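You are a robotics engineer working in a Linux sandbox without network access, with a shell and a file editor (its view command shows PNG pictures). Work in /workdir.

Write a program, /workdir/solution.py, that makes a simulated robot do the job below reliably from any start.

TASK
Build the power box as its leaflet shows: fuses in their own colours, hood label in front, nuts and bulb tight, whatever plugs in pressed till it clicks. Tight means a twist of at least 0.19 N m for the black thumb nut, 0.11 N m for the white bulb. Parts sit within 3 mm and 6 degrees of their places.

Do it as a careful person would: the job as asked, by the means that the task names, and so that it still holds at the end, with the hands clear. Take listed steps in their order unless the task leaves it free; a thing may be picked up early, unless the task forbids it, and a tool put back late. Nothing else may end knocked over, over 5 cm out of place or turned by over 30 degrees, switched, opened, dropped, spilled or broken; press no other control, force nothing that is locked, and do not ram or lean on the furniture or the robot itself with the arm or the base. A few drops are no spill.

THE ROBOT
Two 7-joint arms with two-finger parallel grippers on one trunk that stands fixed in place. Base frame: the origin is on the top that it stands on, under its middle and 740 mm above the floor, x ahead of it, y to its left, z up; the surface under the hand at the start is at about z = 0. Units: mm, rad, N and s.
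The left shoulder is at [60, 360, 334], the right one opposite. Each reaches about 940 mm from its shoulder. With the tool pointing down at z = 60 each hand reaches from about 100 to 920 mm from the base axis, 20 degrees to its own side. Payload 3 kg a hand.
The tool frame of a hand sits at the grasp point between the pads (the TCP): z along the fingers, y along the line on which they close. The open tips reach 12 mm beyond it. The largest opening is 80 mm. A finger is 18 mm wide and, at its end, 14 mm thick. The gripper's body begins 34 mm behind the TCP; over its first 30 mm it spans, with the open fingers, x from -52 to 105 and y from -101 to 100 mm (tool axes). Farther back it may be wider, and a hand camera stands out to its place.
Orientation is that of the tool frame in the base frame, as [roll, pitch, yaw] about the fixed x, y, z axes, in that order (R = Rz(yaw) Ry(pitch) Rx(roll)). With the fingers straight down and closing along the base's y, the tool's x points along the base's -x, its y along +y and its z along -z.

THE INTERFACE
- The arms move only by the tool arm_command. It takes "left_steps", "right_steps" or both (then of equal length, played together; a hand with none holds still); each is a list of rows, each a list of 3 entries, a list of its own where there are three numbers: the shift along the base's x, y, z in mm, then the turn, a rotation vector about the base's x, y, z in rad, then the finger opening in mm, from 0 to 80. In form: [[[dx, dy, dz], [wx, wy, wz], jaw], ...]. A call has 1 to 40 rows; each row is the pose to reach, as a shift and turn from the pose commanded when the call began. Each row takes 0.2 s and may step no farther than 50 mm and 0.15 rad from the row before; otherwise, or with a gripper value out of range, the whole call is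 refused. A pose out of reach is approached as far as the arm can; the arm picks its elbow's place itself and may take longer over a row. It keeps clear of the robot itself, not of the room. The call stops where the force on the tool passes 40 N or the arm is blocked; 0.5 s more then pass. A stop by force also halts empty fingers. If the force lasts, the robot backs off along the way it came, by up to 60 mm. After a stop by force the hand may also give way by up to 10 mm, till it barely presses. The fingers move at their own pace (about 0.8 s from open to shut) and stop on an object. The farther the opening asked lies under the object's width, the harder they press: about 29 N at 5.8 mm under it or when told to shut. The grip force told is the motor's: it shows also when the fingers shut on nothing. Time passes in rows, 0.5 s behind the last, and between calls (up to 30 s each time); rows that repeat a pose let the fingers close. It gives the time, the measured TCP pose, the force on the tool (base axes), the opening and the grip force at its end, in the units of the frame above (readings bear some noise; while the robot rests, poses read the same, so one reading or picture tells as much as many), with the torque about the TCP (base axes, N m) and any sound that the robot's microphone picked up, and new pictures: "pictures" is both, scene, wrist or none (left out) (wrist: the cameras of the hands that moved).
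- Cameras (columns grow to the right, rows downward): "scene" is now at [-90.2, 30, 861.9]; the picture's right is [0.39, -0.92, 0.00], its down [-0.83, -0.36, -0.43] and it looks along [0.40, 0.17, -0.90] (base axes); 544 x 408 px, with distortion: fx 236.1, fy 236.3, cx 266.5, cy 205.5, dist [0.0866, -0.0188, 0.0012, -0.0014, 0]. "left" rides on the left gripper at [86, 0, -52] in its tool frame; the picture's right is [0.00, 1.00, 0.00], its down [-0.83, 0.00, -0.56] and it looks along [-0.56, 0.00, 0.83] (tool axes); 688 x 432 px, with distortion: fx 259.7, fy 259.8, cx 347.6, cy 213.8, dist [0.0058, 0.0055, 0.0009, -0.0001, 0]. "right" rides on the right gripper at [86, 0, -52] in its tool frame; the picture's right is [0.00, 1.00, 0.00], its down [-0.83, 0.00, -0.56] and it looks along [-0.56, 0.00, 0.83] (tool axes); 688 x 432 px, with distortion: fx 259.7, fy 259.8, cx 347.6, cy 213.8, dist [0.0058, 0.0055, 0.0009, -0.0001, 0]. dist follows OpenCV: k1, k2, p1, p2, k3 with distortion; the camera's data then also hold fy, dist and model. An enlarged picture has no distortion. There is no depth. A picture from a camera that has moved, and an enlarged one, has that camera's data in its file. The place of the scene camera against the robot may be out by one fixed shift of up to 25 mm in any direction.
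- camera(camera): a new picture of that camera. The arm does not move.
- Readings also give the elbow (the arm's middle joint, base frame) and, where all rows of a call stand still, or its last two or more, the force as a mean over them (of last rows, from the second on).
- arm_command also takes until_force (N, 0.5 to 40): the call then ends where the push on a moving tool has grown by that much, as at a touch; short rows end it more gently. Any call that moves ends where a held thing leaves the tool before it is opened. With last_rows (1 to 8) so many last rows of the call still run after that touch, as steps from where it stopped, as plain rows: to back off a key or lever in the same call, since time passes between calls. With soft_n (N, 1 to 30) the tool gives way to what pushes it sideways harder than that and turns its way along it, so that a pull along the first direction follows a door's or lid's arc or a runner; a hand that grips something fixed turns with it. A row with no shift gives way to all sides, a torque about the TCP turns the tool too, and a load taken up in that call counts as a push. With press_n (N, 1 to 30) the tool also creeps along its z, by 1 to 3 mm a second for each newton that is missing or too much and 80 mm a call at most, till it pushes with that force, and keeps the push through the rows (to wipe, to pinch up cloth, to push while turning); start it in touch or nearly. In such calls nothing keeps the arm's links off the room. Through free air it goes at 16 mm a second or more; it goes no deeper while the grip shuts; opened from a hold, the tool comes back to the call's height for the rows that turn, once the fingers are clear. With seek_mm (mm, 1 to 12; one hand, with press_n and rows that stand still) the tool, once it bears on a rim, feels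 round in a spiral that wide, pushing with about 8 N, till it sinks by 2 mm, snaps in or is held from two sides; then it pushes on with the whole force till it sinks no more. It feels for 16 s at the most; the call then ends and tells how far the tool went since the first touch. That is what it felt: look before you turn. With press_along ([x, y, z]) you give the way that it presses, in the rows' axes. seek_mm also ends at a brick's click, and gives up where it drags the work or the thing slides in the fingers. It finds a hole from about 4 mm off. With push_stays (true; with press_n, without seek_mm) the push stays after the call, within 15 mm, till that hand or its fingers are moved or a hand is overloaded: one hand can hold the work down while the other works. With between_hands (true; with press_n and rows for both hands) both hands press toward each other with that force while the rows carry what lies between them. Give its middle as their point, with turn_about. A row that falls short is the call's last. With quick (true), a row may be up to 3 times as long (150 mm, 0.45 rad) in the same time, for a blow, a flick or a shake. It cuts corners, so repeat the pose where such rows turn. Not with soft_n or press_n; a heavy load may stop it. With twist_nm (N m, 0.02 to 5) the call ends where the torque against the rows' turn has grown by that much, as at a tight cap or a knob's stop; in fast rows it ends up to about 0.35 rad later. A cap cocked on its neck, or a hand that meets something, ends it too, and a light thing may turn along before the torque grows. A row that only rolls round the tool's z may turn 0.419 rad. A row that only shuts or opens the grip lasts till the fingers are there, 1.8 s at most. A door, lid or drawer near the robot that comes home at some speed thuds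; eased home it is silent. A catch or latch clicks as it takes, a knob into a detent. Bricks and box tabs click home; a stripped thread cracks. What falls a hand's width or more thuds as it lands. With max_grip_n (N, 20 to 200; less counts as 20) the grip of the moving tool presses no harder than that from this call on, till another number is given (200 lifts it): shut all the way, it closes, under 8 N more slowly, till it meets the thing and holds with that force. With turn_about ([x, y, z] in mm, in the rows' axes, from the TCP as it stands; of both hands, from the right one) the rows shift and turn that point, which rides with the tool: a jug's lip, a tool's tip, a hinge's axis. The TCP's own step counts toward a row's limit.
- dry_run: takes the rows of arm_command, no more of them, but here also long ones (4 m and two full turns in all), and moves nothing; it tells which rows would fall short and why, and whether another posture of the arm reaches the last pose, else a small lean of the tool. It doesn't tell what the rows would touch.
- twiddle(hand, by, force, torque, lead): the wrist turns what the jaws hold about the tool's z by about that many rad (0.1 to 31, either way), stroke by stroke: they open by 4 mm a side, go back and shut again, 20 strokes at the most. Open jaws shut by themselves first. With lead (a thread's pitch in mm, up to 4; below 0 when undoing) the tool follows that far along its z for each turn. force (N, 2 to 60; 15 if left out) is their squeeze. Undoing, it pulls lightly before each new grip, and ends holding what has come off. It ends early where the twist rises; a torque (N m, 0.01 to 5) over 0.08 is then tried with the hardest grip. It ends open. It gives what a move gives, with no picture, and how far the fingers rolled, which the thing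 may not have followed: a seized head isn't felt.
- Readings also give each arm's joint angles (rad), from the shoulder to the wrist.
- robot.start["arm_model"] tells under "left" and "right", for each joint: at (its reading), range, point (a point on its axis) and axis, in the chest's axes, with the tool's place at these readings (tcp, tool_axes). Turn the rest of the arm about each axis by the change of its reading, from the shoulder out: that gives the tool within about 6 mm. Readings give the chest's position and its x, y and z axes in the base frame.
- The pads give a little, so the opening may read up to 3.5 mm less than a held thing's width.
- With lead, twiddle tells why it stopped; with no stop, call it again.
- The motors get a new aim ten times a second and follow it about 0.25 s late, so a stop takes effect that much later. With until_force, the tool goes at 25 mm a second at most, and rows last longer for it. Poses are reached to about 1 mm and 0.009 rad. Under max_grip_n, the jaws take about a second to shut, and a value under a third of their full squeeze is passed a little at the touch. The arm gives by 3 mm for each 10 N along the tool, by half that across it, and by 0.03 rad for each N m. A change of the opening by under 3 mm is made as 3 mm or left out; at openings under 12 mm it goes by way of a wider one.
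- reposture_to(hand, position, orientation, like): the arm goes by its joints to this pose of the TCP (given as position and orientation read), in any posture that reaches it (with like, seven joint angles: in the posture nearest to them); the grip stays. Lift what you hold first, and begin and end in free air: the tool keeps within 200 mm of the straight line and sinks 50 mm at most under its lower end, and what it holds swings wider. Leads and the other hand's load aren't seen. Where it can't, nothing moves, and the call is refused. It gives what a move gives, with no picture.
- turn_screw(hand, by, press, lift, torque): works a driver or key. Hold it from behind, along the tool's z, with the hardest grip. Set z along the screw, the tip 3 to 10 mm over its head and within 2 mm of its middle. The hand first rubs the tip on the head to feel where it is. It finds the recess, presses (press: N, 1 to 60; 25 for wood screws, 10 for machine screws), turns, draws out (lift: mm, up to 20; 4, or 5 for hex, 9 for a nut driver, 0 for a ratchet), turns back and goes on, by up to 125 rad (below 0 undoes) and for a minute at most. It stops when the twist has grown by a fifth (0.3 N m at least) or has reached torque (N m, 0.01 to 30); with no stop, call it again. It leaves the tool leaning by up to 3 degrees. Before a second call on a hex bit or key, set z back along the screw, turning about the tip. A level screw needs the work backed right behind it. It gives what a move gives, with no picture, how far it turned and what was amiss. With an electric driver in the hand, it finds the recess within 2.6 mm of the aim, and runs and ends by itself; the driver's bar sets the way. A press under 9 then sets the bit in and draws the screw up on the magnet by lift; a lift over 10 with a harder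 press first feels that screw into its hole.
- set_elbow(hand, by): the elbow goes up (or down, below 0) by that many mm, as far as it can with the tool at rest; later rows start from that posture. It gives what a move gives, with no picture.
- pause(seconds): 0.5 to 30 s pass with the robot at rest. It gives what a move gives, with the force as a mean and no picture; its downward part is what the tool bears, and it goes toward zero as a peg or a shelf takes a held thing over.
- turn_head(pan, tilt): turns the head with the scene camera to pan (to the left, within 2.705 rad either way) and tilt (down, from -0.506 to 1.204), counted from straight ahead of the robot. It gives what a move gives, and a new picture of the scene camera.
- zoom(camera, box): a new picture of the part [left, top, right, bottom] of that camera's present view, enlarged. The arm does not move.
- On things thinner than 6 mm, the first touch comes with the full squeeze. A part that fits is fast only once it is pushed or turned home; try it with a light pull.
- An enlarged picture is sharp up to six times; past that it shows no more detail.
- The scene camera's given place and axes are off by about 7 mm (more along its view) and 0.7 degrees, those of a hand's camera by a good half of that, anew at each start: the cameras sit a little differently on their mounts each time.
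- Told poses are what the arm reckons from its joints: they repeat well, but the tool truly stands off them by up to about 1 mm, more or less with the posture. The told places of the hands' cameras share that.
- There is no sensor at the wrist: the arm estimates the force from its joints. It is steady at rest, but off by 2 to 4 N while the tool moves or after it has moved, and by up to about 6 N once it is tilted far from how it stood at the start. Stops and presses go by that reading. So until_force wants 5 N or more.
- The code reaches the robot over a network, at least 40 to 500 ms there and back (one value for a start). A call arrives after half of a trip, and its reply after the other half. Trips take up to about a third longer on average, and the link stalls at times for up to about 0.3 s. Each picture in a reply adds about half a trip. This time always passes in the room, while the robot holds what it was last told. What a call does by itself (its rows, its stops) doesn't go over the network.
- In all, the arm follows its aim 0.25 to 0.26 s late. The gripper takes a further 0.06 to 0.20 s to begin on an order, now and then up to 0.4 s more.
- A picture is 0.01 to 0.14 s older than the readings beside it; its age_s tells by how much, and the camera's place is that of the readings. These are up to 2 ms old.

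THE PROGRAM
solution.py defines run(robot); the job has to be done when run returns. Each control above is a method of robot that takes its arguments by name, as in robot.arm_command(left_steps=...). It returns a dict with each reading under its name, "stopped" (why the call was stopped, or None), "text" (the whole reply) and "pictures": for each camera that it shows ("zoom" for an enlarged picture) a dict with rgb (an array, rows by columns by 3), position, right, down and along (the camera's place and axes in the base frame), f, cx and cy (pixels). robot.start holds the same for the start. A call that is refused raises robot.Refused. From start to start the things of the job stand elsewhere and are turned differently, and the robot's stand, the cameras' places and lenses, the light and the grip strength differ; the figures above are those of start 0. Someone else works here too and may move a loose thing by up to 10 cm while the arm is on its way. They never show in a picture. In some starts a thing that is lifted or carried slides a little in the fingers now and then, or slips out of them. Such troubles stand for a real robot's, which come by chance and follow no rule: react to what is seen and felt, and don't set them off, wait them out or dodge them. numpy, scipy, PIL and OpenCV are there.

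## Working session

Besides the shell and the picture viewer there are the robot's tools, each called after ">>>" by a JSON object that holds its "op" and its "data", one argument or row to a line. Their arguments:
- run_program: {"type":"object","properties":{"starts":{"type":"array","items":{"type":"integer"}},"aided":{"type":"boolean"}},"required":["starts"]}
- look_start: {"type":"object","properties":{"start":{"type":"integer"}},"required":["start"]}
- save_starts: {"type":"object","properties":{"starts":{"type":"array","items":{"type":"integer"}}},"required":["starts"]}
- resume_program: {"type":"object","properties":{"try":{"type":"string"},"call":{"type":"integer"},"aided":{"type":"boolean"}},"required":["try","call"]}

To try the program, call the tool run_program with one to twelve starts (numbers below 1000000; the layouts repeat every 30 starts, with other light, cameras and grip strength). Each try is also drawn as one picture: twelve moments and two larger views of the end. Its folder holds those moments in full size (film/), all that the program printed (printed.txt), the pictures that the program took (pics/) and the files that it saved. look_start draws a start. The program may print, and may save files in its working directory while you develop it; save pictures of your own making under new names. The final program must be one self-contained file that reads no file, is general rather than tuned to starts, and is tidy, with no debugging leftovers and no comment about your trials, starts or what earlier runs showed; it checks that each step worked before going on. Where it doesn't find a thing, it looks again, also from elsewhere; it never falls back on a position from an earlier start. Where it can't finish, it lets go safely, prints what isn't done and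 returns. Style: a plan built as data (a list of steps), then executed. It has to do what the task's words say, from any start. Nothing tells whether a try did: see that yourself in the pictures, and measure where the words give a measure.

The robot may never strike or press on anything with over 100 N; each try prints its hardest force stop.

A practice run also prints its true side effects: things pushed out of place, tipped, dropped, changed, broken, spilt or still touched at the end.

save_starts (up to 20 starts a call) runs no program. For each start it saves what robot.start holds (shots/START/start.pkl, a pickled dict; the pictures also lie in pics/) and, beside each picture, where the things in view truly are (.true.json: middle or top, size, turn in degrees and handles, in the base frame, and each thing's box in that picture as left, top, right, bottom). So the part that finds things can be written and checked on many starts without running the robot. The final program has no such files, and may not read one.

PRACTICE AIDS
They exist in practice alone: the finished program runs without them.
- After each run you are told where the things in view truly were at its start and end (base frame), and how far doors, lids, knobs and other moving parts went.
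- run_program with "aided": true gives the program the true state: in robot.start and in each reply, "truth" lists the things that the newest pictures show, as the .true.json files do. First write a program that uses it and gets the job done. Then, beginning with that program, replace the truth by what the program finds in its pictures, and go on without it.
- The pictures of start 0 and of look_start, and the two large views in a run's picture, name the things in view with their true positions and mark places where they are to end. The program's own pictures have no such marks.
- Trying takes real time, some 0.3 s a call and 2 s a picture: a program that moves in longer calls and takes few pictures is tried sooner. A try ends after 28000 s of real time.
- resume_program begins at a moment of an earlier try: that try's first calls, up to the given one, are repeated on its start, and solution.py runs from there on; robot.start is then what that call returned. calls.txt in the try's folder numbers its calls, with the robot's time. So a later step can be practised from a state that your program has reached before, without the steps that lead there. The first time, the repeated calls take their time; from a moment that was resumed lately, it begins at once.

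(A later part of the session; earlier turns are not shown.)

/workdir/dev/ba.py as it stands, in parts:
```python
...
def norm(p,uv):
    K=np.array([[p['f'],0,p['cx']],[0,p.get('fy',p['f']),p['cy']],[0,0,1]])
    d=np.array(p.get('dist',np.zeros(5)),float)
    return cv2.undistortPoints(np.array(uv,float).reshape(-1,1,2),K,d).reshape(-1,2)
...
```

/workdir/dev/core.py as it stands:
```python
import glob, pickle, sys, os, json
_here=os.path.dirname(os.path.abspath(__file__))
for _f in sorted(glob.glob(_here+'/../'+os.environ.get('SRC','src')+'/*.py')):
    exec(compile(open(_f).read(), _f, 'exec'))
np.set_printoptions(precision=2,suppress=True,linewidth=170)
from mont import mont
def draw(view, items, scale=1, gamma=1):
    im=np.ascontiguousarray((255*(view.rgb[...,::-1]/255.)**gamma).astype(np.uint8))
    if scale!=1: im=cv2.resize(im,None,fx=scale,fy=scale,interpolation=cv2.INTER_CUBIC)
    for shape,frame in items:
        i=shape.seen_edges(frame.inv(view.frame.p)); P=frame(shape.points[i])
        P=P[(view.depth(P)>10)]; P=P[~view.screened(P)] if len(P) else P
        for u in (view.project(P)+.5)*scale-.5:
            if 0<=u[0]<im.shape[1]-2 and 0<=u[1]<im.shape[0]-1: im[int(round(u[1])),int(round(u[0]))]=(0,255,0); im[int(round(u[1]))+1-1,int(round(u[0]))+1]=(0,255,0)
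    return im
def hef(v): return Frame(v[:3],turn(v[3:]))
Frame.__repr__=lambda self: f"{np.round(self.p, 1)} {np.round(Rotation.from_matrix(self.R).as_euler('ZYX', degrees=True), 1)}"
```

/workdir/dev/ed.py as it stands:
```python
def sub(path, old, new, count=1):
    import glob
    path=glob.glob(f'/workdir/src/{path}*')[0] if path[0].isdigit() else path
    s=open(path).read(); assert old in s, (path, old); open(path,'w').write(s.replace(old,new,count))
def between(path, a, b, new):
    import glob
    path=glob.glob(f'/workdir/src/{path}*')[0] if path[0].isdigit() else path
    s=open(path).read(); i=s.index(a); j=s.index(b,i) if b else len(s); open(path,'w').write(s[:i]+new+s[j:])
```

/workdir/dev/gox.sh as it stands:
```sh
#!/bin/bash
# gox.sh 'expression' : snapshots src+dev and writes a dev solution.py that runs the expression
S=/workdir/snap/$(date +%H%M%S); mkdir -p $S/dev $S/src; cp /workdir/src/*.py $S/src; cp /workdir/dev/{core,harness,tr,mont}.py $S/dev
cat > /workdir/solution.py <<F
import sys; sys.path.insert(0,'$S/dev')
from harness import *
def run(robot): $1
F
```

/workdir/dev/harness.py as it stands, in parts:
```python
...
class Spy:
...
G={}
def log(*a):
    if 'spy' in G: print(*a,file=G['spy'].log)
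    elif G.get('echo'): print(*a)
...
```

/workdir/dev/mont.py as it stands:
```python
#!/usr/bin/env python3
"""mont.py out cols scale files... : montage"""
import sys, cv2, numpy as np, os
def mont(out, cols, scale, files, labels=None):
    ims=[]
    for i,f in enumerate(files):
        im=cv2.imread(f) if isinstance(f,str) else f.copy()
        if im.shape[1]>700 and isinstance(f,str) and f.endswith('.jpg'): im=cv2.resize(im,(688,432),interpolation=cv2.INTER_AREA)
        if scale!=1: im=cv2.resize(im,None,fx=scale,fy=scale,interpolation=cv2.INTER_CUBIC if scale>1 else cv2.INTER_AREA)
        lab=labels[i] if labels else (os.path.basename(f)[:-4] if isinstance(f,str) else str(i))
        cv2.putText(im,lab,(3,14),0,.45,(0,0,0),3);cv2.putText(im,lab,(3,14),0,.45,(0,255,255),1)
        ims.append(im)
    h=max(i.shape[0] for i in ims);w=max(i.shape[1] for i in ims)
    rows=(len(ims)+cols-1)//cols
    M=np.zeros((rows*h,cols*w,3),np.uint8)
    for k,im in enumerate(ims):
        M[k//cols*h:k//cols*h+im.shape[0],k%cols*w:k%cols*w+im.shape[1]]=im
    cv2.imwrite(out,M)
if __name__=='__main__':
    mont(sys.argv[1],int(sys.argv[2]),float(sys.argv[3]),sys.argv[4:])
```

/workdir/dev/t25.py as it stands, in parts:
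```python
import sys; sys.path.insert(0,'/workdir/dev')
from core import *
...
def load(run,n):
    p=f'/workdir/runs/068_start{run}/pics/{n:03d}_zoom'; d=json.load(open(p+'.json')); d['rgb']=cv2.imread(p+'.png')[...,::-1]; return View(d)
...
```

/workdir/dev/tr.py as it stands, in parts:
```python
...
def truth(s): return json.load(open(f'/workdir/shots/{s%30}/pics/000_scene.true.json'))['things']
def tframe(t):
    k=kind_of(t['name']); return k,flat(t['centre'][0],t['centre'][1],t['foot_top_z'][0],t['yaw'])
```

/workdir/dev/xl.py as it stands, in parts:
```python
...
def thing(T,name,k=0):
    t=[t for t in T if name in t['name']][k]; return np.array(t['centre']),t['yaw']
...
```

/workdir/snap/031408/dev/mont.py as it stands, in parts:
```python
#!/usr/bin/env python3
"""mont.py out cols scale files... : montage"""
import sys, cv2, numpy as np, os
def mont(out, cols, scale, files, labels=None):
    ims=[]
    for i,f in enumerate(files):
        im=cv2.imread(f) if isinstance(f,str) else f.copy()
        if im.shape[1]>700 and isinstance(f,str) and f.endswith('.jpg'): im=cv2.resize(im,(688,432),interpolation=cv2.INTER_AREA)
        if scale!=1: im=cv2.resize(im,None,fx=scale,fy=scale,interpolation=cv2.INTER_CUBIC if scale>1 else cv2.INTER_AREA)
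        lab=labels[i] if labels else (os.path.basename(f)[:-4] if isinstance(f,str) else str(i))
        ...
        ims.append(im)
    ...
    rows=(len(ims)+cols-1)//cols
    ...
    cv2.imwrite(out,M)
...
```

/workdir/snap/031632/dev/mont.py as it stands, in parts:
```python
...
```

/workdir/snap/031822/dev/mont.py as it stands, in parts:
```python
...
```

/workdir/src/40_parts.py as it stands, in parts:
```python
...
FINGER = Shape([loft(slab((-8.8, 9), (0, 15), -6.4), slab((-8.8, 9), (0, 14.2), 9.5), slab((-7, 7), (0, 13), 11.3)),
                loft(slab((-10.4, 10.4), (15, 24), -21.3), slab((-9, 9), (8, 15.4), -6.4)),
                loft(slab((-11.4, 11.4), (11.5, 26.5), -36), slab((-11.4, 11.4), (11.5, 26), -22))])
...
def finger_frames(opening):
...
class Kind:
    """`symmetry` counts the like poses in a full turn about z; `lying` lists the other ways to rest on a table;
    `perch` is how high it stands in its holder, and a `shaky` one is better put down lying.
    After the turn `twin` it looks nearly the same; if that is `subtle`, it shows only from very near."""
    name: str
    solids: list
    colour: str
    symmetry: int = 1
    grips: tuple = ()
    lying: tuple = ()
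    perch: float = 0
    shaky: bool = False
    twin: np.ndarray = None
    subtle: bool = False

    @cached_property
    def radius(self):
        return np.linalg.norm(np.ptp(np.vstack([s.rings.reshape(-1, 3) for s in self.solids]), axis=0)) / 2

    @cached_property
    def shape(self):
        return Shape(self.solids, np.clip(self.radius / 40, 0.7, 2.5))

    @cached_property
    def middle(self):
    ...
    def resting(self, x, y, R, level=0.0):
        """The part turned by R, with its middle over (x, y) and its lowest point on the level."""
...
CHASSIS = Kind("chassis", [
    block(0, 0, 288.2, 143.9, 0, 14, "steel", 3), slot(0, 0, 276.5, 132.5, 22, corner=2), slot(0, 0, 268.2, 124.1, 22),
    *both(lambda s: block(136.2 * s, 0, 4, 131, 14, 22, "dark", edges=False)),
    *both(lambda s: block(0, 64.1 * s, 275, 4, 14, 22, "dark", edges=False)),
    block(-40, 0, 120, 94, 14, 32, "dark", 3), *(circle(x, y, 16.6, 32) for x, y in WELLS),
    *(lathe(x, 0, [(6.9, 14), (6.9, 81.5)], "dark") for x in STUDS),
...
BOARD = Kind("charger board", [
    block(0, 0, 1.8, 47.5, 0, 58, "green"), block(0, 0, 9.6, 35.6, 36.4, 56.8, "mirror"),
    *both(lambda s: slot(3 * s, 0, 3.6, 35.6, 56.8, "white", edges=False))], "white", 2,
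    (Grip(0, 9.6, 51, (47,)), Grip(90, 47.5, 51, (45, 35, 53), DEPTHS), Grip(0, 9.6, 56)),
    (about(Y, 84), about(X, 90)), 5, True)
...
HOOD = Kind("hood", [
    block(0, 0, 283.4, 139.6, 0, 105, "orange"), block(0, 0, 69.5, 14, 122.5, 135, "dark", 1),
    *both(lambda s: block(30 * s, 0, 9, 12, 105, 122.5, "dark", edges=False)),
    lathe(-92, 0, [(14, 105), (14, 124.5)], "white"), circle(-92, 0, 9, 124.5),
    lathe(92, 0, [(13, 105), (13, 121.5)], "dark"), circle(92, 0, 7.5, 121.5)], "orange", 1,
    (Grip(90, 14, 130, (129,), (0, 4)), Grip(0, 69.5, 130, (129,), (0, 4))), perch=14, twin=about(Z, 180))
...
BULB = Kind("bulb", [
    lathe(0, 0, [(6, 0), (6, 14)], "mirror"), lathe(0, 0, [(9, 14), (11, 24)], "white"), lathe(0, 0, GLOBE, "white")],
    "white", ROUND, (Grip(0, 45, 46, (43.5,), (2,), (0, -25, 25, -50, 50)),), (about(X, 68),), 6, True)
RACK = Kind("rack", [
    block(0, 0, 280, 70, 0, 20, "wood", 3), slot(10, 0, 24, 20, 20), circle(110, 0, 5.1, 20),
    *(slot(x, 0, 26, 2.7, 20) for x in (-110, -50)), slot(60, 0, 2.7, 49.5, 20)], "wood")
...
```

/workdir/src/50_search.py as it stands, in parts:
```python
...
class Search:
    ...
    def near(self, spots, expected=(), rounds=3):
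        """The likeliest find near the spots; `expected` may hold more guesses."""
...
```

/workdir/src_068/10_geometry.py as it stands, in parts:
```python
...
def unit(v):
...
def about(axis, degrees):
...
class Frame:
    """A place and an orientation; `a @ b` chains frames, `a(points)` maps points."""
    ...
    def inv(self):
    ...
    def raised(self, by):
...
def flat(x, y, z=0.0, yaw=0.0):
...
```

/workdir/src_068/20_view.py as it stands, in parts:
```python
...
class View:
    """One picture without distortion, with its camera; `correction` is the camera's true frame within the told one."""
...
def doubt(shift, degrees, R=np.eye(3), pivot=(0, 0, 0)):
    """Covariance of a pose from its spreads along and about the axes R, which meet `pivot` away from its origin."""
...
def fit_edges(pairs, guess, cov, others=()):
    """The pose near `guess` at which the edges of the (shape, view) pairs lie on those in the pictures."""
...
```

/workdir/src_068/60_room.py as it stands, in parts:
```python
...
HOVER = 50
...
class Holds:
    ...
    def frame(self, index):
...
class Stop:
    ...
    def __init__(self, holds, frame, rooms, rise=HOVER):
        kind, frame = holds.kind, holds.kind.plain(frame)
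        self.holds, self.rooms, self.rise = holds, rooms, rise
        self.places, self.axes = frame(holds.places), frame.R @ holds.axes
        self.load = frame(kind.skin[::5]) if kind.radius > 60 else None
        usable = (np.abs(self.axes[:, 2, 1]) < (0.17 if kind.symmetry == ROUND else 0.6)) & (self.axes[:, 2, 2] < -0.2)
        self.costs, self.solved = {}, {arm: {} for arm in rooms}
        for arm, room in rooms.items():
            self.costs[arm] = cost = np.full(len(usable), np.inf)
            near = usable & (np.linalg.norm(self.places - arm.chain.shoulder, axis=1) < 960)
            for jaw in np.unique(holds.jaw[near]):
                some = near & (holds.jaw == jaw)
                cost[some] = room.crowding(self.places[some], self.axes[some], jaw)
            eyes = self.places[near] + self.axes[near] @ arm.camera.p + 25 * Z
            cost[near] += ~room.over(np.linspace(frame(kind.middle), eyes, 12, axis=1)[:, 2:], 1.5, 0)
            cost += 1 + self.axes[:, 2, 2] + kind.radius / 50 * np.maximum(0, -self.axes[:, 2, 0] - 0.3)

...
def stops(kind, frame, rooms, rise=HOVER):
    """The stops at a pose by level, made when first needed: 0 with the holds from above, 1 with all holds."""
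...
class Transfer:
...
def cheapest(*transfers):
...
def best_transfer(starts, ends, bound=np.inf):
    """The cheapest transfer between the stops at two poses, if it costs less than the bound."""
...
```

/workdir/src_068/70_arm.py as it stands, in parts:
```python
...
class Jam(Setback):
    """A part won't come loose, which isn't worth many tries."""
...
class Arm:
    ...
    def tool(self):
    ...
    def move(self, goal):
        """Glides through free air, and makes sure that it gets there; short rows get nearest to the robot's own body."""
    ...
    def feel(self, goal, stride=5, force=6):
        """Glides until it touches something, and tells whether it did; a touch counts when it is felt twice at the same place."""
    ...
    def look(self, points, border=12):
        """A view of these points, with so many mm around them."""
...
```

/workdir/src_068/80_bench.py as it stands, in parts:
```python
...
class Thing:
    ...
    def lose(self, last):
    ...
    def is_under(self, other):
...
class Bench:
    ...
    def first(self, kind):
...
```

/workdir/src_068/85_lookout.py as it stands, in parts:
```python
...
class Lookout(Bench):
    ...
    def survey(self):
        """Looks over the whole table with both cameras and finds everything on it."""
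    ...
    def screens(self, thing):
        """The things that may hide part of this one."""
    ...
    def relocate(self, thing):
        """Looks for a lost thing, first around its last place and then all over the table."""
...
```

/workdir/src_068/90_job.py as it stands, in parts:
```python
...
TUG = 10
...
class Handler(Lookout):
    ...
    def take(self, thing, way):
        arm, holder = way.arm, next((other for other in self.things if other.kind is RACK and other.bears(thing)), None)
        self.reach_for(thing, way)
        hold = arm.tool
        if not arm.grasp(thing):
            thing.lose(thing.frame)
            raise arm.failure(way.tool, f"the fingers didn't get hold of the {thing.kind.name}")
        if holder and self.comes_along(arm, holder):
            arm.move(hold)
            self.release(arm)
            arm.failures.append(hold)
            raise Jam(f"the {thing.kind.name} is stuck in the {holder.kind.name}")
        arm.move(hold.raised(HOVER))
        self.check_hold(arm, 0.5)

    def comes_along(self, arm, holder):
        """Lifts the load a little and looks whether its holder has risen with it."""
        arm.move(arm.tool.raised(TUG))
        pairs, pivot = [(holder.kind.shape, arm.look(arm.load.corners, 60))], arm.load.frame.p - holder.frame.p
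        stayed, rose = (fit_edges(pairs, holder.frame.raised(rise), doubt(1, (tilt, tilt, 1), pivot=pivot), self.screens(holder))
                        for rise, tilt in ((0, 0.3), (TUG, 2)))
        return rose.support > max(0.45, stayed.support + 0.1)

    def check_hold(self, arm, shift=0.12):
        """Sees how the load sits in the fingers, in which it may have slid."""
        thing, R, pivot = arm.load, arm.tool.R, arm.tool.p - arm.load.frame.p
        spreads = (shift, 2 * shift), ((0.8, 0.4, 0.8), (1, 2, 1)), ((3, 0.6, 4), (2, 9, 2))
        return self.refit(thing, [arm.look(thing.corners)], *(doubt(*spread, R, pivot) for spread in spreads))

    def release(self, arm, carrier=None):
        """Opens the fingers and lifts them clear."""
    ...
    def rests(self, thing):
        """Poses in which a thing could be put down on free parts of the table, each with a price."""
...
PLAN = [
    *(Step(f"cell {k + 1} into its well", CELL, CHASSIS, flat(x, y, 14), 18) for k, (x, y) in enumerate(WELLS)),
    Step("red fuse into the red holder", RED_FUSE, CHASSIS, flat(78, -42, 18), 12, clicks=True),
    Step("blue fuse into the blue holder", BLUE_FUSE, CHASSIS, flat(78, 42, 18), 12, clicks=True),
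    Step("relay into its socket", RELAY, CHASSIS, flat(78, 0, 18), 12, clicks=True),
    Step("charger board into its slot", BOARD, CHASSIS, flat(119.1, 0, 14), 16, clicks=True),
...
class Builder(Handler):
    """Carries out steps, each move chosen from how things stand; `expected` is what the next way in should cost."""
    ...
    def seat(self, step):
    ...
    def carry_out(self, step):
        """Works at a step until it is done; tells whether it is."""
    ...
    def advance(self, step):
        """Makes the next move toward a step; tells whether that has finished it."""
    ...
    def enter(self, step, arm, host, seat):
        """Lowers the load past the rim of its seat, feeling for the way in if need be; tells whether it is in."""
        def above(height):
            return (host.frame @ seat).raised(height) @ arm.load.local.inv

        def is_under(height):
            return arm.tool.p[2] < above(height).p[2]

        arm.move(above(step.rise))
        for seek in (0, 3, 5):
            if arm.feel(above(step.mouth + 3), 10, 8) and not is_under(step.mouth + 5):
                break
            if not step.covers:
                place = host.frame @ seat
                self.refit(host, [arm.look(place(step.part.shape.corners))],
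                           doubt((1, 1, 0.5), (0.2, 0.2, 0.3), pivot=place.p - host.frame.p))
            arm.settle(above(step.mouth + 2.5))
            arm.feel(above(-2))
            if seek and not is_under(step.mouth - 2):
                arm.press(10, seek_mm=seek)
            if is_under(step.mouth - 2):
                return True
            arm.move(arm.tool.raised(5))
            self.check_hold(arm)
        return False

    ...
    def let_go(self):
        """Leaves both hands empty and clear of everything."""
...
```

```bash
cd /workdir; cat > dev/e1.py <<'E'
import sys; sys.path.insert(0,'/workdir/dev')
from ed import *
sub('40','''    After the turn `twin` it looks nearly the same; if that is `subtle`, it shows only from very near."""''',
'''    After the turn `twin` it looks nearly the same; if that is `subtle`, it shows only from very near.
    A `ball` shows how it lies only by the stem under it."""''')
sub('40','''    subtle: bool = False

''','''    subtle: bool = False
    ball: bool = False

''')
sub('40','''(about(X, 68),), 6, True)''','''(about(X, 68), about(X, 180)), 6, True, ball=True)''')
sub('60','''            cost += 1 + self.axes[:, 2, 2]''','''            if kind.ball and frame.R[2, 2] < 0.99:
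                cost[near] += STEM_HIDDEN * (unit(eyes - frame(kind.heart)) @ frame.R[:, 2] > 0.45)
            cost += 1 + self.axes[:, 2, 2]''')
sub('90','''        """Lowers the load past the rim of its seat, feeling for the way in if need be; tells whether it is in."""''',
'''        """Lowers the load past the rim of its seat, feeling for the way in if need be; tells whether it is in.

        A part that sinks all the way where a thread should stop it has slid past its seat."""''')
sub('90','''            if is_under(step.mouth - 2):
                return True
''','''            if is_under(step.mouth - 2):
                return not (step.pitch and is_under(1))
''')
E
python dev/e1.py; sed -n '1,14p' src/60_room.py; P=runs/068_start323/pics; python dev/mont.py /tmp/m323.png 7 0.28 $(ls $P | grep png | sort -n | awk -F_ -v p=$P '$1>=345 && $1<=480{print p"/"$0}' | head -42); sed -n '/^class Bench/,$p' src/80_bench.py | sed -n '/def go/,$p'
```

```text
# ---------------------------------------------------------------------------
# Keeping clear
# ---------------------------------------------------------------------------

OPEN = 20  # The berth from its own body that the robot's planner asks for.
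STEPS = 30 * unit([step for step in itertools.product((0, -1, 1), (0, -1, 1), (1, 0)) if any(step)])


def finger_skin(opening):
    return np.vstack([f(FINGER_SKIN) for f in finger_frames(opening)])


    def go(self, way, rise=0):
        """Travels, with the other arm out of the way."""
        idle = self.other(way.arm)
        if not idle.parked:
            try:
                self.travel(Way(0, idle, idle.chain.pose(idle.parking), idle.parking, idle.jaw))
            except Setback:
                raise way.arm.failure(way.tool, "the other arm can't make room") from None
            idle.parked = True
        self.travel(way, rise)

    def back_off(self, arm):
        """Moves the tool a little toward the open; where the arm can't go that way, it feels for another."""
        start, rng = arm.tool, np.random.default_rng(len(arm.failures))
        path = climb(arm.chain, self.room(arm, standing=True), arm.q, arm.opening, self.cargo(arm))
        way_out = start.shifted(40 * (Z if start.p[2] < 280 else unit(OPEN_AIR - start.p)))
        arm.glide(arm.chain.pose(path[:3][-1]) if len(path) > 1 else way_out)
        if arm.is_at(start, 6):
            arm.glide(start.shifted(20 * unit(Z + rng.normal(size=3))), until_force=6)
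```

View /tmp/m323.png

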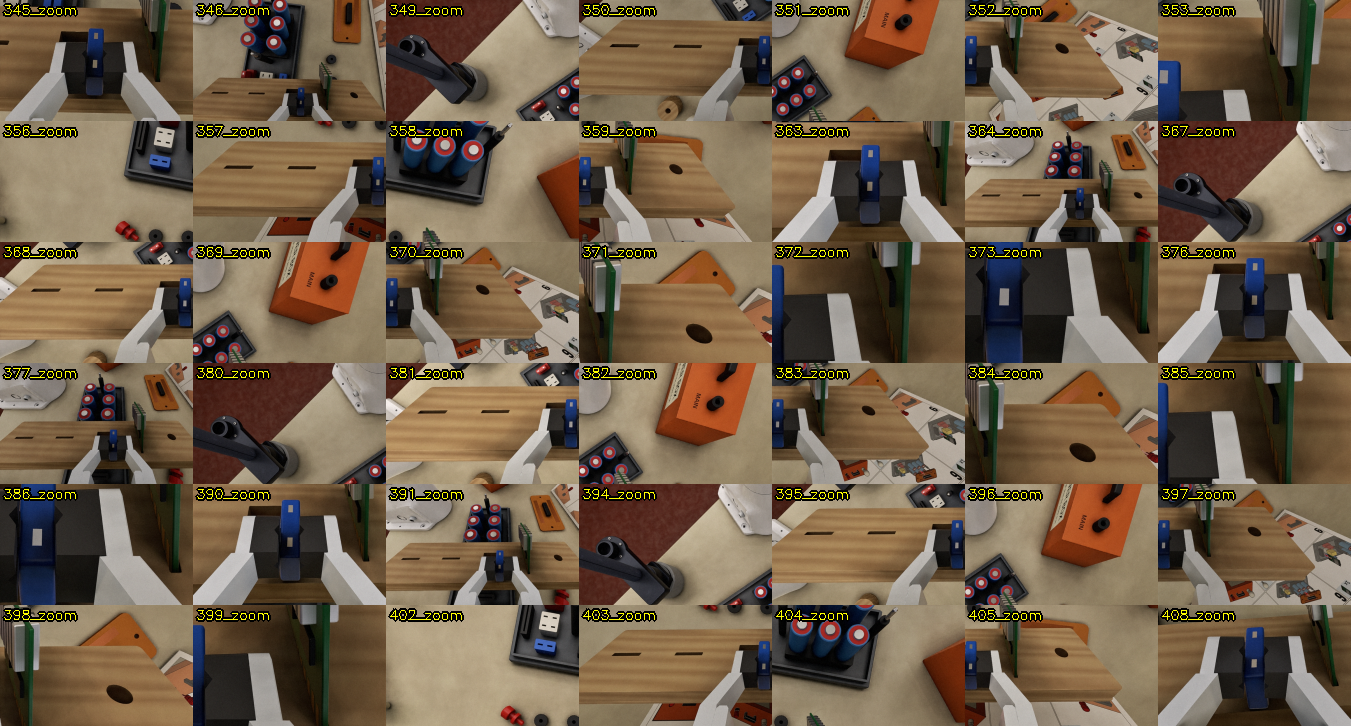

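```bash
cd /workdir; python - <<'E'
import sys; sys.path.insert(0,'/workdir/dev')
from ed import *
sub('60','''STEPS = 30 * unit''','''STEM_HIDDEN = 15  # The price of holding a ball so that the camera can't see how it lies.
STEPS = 30 * unit''')
E
P=runs/068_start323/pics; python dev/mont.py /tmp/m323.png 5 0.38 $(ls $P | grep png | sort -n | awk -F_ -v p=$P '$1>=295 && $1<=345{print p"/"$0}' | tail -15); for n in $(ls $P | grep json | sort -n | awk -F_ '$1>=295 && $1<=345' | tail -15); do python -c "import json;d=json.load(open('$P/$n'));print('$n',d['position'])"; done; grep -n "class Jam" -A5 src/*.py
```

```text
295_zoom.json [365.6, -76.5, 169.7]
298_zoom.json [365.3, -74.7, 141.6]
307_zoom.json [366.0, -73.5, 169.5]
310_zoom.json [237.0, -40.1, 156.6]
311_zoom.json [237.0, -40.1, 156.6]
314_zoom.json [235.8, -40.4, 74.9]
327_zoom.json [493.8, -162.4, 181.8]
330_zoom.json [491.4, -165.2, 154.2]
339_zoom.json [490.8, -164.6, 142.4]
341_zoom.json [490.9, -164.9, 182.8]
345_zoom.json [327.7, 96.9, 240.4]
src/70_arm.py:16:class Jam(Setback):
src/70_arm.py-17-    """A part won't come loose, which isn't worth many tries."""
src/70_arm.py-18-
src/70_arm.py-19-    toll = 14
src/70_arm.py-20-
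src/70_arm.py-21-
```

View /tmp/m323.png

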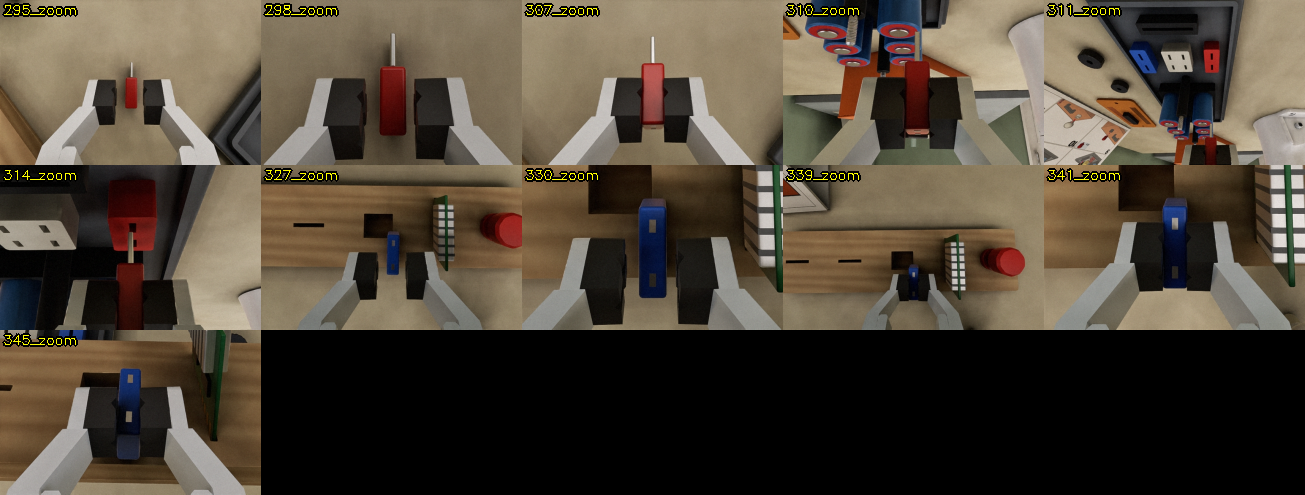

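```bash
cd /workdir; cat > dev/e1.py <<'E'
import sys; sys.path.insert(0,'/workdir/dev')
from ed import *
sub('90','''        if holder and self.comes_along(arm, holder):
            arm.move(hold)
            self.release(arm)
            arm.failures.append(hold)
            raise Jam(f"the {thing.kind.name} is stuck in the {holder.kind.name}")
        arm.move(hold.raised(HOVER))
''','''        for rise in (TUG, HOVER)[not holder:]:
            arm.move(hold.raised(rise))
            if holder and self.has_come_along(arm, holder, rise):
                arm.feel(hold)
                self.release(arm)
                arm.failures.append(hold)
                raise Jam(f"the {thing.kind.name} is stuck in the {holder.kind.name}")
''')
between('90','''    def comes_along(''','''    def check_hold(''','''    def has_come_along(self, arm, holder, rise):
        """Looks whether the holder of the load has risen with it, in which case it may hang askew."""
        pairs, pivot = [(holder.kind.shape, arm.look(arm.load.corners, 60))], arm.load.frame.p - holder.frame.p
        stayed, rose = (fit_edges(pairs, holder.frame.raised(z), doubt(shift, (tilt, tilt, 1), pivot=pivot), self.screens(holder))
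                        for z, shift, tilt in ((0, 1, 0.3), (rise, 2, 2 + rise / 6)))
        return rose.support > max(0.33, stayed.support + 0.12)

''')
E
python dev/e1.py; sed -n '/    def take/,/def check_hold/p' src/90_job.py | tail -12
cat > dev/t26.py <<'E'
import sys; sys.path.insert(0,'/workdir/dev')
from core import *
def load(run,n):
    p=f'/workdir/runs/068_start{run}/pics/{n:03d}_zoom'; d=json.load(open(p+'.json')); d['rgb']=cv2.imread(p+'.png')[...,::-1]; return View(d)
CAM=Frame((86,0,-52),np.array([[0,1,0],[-.8290,0,-.5592],[-.5592,0,.8290]]).T)
rack=flat(480.1,-139.1,0,yaw=-93); v=load(323,327); rack=fit_edges([(RACK.shape,v)],rack,doubt((4,4,2),(.5,.5,2))); print(rack.support,rack.frame.p); rack=rack.frame; ims=[]
for n,rise in ((339,10),(341,50)):
    v=load(323,n); tool=v.frame@CAM.inv; v.screens=[(FINGER,tool@f) for f in finger_frames(8)]; pivot=np.array([460,-162,9+rise])-rack.p
    for pv in (pivot,pivot-rise*Z):
      for z,sh,t in ((0,1,.3),(rise,1,2),(rise,2,2+rise/6),(rise,3,2+rise/4)):
        f=fit_edges([(RACK.shape,v)],rack.raised(z),doubt(sh,(t,t,1),pivot=pv),[(BOARD.shape,rack@flat(60,0,5,yaw=0))]); print(n,z,sh,t,'sup %.2f shown %.0f'%(f.support,f.shown),f.frame.p,f.frame.R[2]); 
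    ims.append(draw(v,[(RACK.shape,f.frame)]))
mont('/tmp/t26.png',2,1,ims)
E
python dev/t26.py; grep -n "^HOVER" src/*.py
```

```text
                arm.failures.append(hold)
                raise Jam(f"the {thing.kind.name} is stuck in the {holder.kind.name}")
        self.check_hold(arm, 0.5)

    def has_come_along(self, arm, holder, rise):
        """Looks whether the holder of the load has risen with it, in which case it may hang askew."""
        pairs, pivot = [(holder.kind.shape, arm.look(arm.load.corners, 60))], arm.load.frame.p - holder.frame.p
        stayed, rose = (fit_edges(pairs, holder.frame.raised(z), doubt(shift, (tilt, tilt, 1), pivot=pivot), self.screens(holder))
                        for z, shift, tilt in ((0, 1, 0.3), (rise, 2, 2 + rise / 6)))
        return rose.support > max(0.33, stayed.support + 0.12)

    def check_hold(self, arm, shift=0.12):
0.5656481343222316 [ 480.91 -138.11    1.12]
339 0 1 0.3 sup 0.63 shown 331 [ 479.43 -138.73    1.53] [ 0. -0.  1.]
339 10 1 2 sup 0.31 shown 294 [ 481.06 -139.13   10.75] [-0.    0.02  1.  ]
339 10 2 3.666666666666667 sup 0.44 shown 297 [ 483.22 -139.57   10.1 ] [0.01 0.15 0.99]
339 10 3 4.5 sup 0.55 shown 324 [ 478.44 -138.22    2.81] [-0.01 -0.07  1.  ]
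339 0 1 0.3 sup 0.63 shown 331 [ 479.44 -138.73    1.54] [ 0. -0.  1.]
339 10 1 2 sup 0.31 shown 299 [ 481.11 -139.44   10.83] [0.01 0.04 1.  ]
339 10 2 3.666666666666667 sup 0.44 shown 297 [ 483.21 -139.57   10.08] [0.01 0.15 0.99]
339 10 3 4.5 sup 0.54 shown 327 [ 477.87 -138.75    4.23] [ 0.   -0.09  1.  ]
341 0 1 0.3 sup 0.21 shown 89 [ 482.07 -138.74    0.85] [ 0. -0.  1.]
341 50 1 2 sup 0.49 shown 74 [ 482.6  -140.91   50.2 ] [0.05 0.03 1.  ]
341 50 2 10.333333333333334 sup 0.53 shown 74 [ 481.93 -141.31   48.63] [0.07 0.02 1.  ]
341 50 3 14.5 sup 0.50 shown 75 [ 482.96 -148.11   54.02] [0.12 0.04 0.99]
341 0 1 0.3 sup 0.21 shown 89 [ 482.03 -138.72    0.83] [ 0. -0.  1.]
341 50 1 2 sup 0.47 shown 73 [ 482.39 -140.47   50.22] [-0.01 -0.01  1.  ]
341 50 2 10.333333333333334 sup 0.50 shown 72 [ 481.84 -140.88   49.3 ] [ 0.03 -0.04  1.  ]
341 50 3 14.5 sup 0.51 shown 74 [ 482.03 -140.96   48.64] [0.05 0.04 1.  ]
src/60_room.py:214:HOVER = 50
```

```bash
cd /workdir; python - <<'E'
import sys; sys.path.insert(0,'/workdir/dev')
from ed import *
sub('90','max(0.33, stayed.support + 0.12)','max(0.42, stayed.support + 0.15)')
E
cat >> dev/harness.py <<'E'
def bulbtest(robot):
    b=Builder(Spy(robot)); b.survey(); G['maxsb']=8; c=b.first(CHASSIS).middle[:2]
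    def ch(s): return next(np.array(tframe(t).p[:2]) for t in truth(s) if 'chassis' in t['name'])
    known={23:(290,148),19:(301,239),25:(298,-39),21:(218,111),22:(261,180),20:(258,131),29:(309,243),26:(227,138),27:(264,253)}
    lay=min(known,key=lambda k:np.linalg.norm(c-known[k])); print('layout',lay)
    old=core.fit_edges
    def spy_fit(pairs,*a):
        f=old(pairs,*a)
        if pairs[0][0] is RACK.shape and sys._getframe(1).f_code.co_name=='<genexpr>' and sys._getframe(2).f_code.co_name=='has_come_along': print('rack z %.0f sup %.2f shown %.0f'%(a[0].p[2],f.support,f.shown))
        return f
    core.fit_edges=spy_fit
    try:
        if lay==23: print(b.carry_out(PLAN[7]))
        elif lay in (19,25): print([b.carry_out(PLAN[k]) for k in (6,7,9)])
        else:
            t=b.first(BULB)
            if lay in (26,27):
                for R in (BULB.lying[0],BULB.lying[1]):
                    for tries in range(3):
                        try:
                            rooms=b.rooms(t); st=stops(BULB,t.frame,rooms); best=Transfer()
                            for rest in [r for r,p in b.rests(t) if not p][:24:2]:
                                if R is BULB.lying[1]: rest=BULB.resting(*rest(BULB.middle)[:2],R)
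                                best=cheapest(best,best_transfer(st,stops(BULB,rest,rooms),best.cost))
                                if best.cost<10: break
                            log('@@ setup',best.cost); b.shift(t,best); break
                        except Setback as e:
                            log('@@ setup',e)
                            if t.lost: b.relocate(t)
                print('set up',t.frame); t.lose(t.frame)
            for _ in range(12):
                try: b.advance(PLAN[15])
                except Setback as e: print('!!',e)
                if t.carrier is b.first(HOOD): print('in',b.seat(PLAN[15]).inv@t.frame); break
    except Exception: traceback.print_exc(limit=-4)
    b.let_go(); print('calls',G['spy'].n,'cpu %.0f'%time.process_time())
E
awk 'length>140' src/*.py; dev/gox.sh "bulbtest(robot)"
```

```text
(no output)
```

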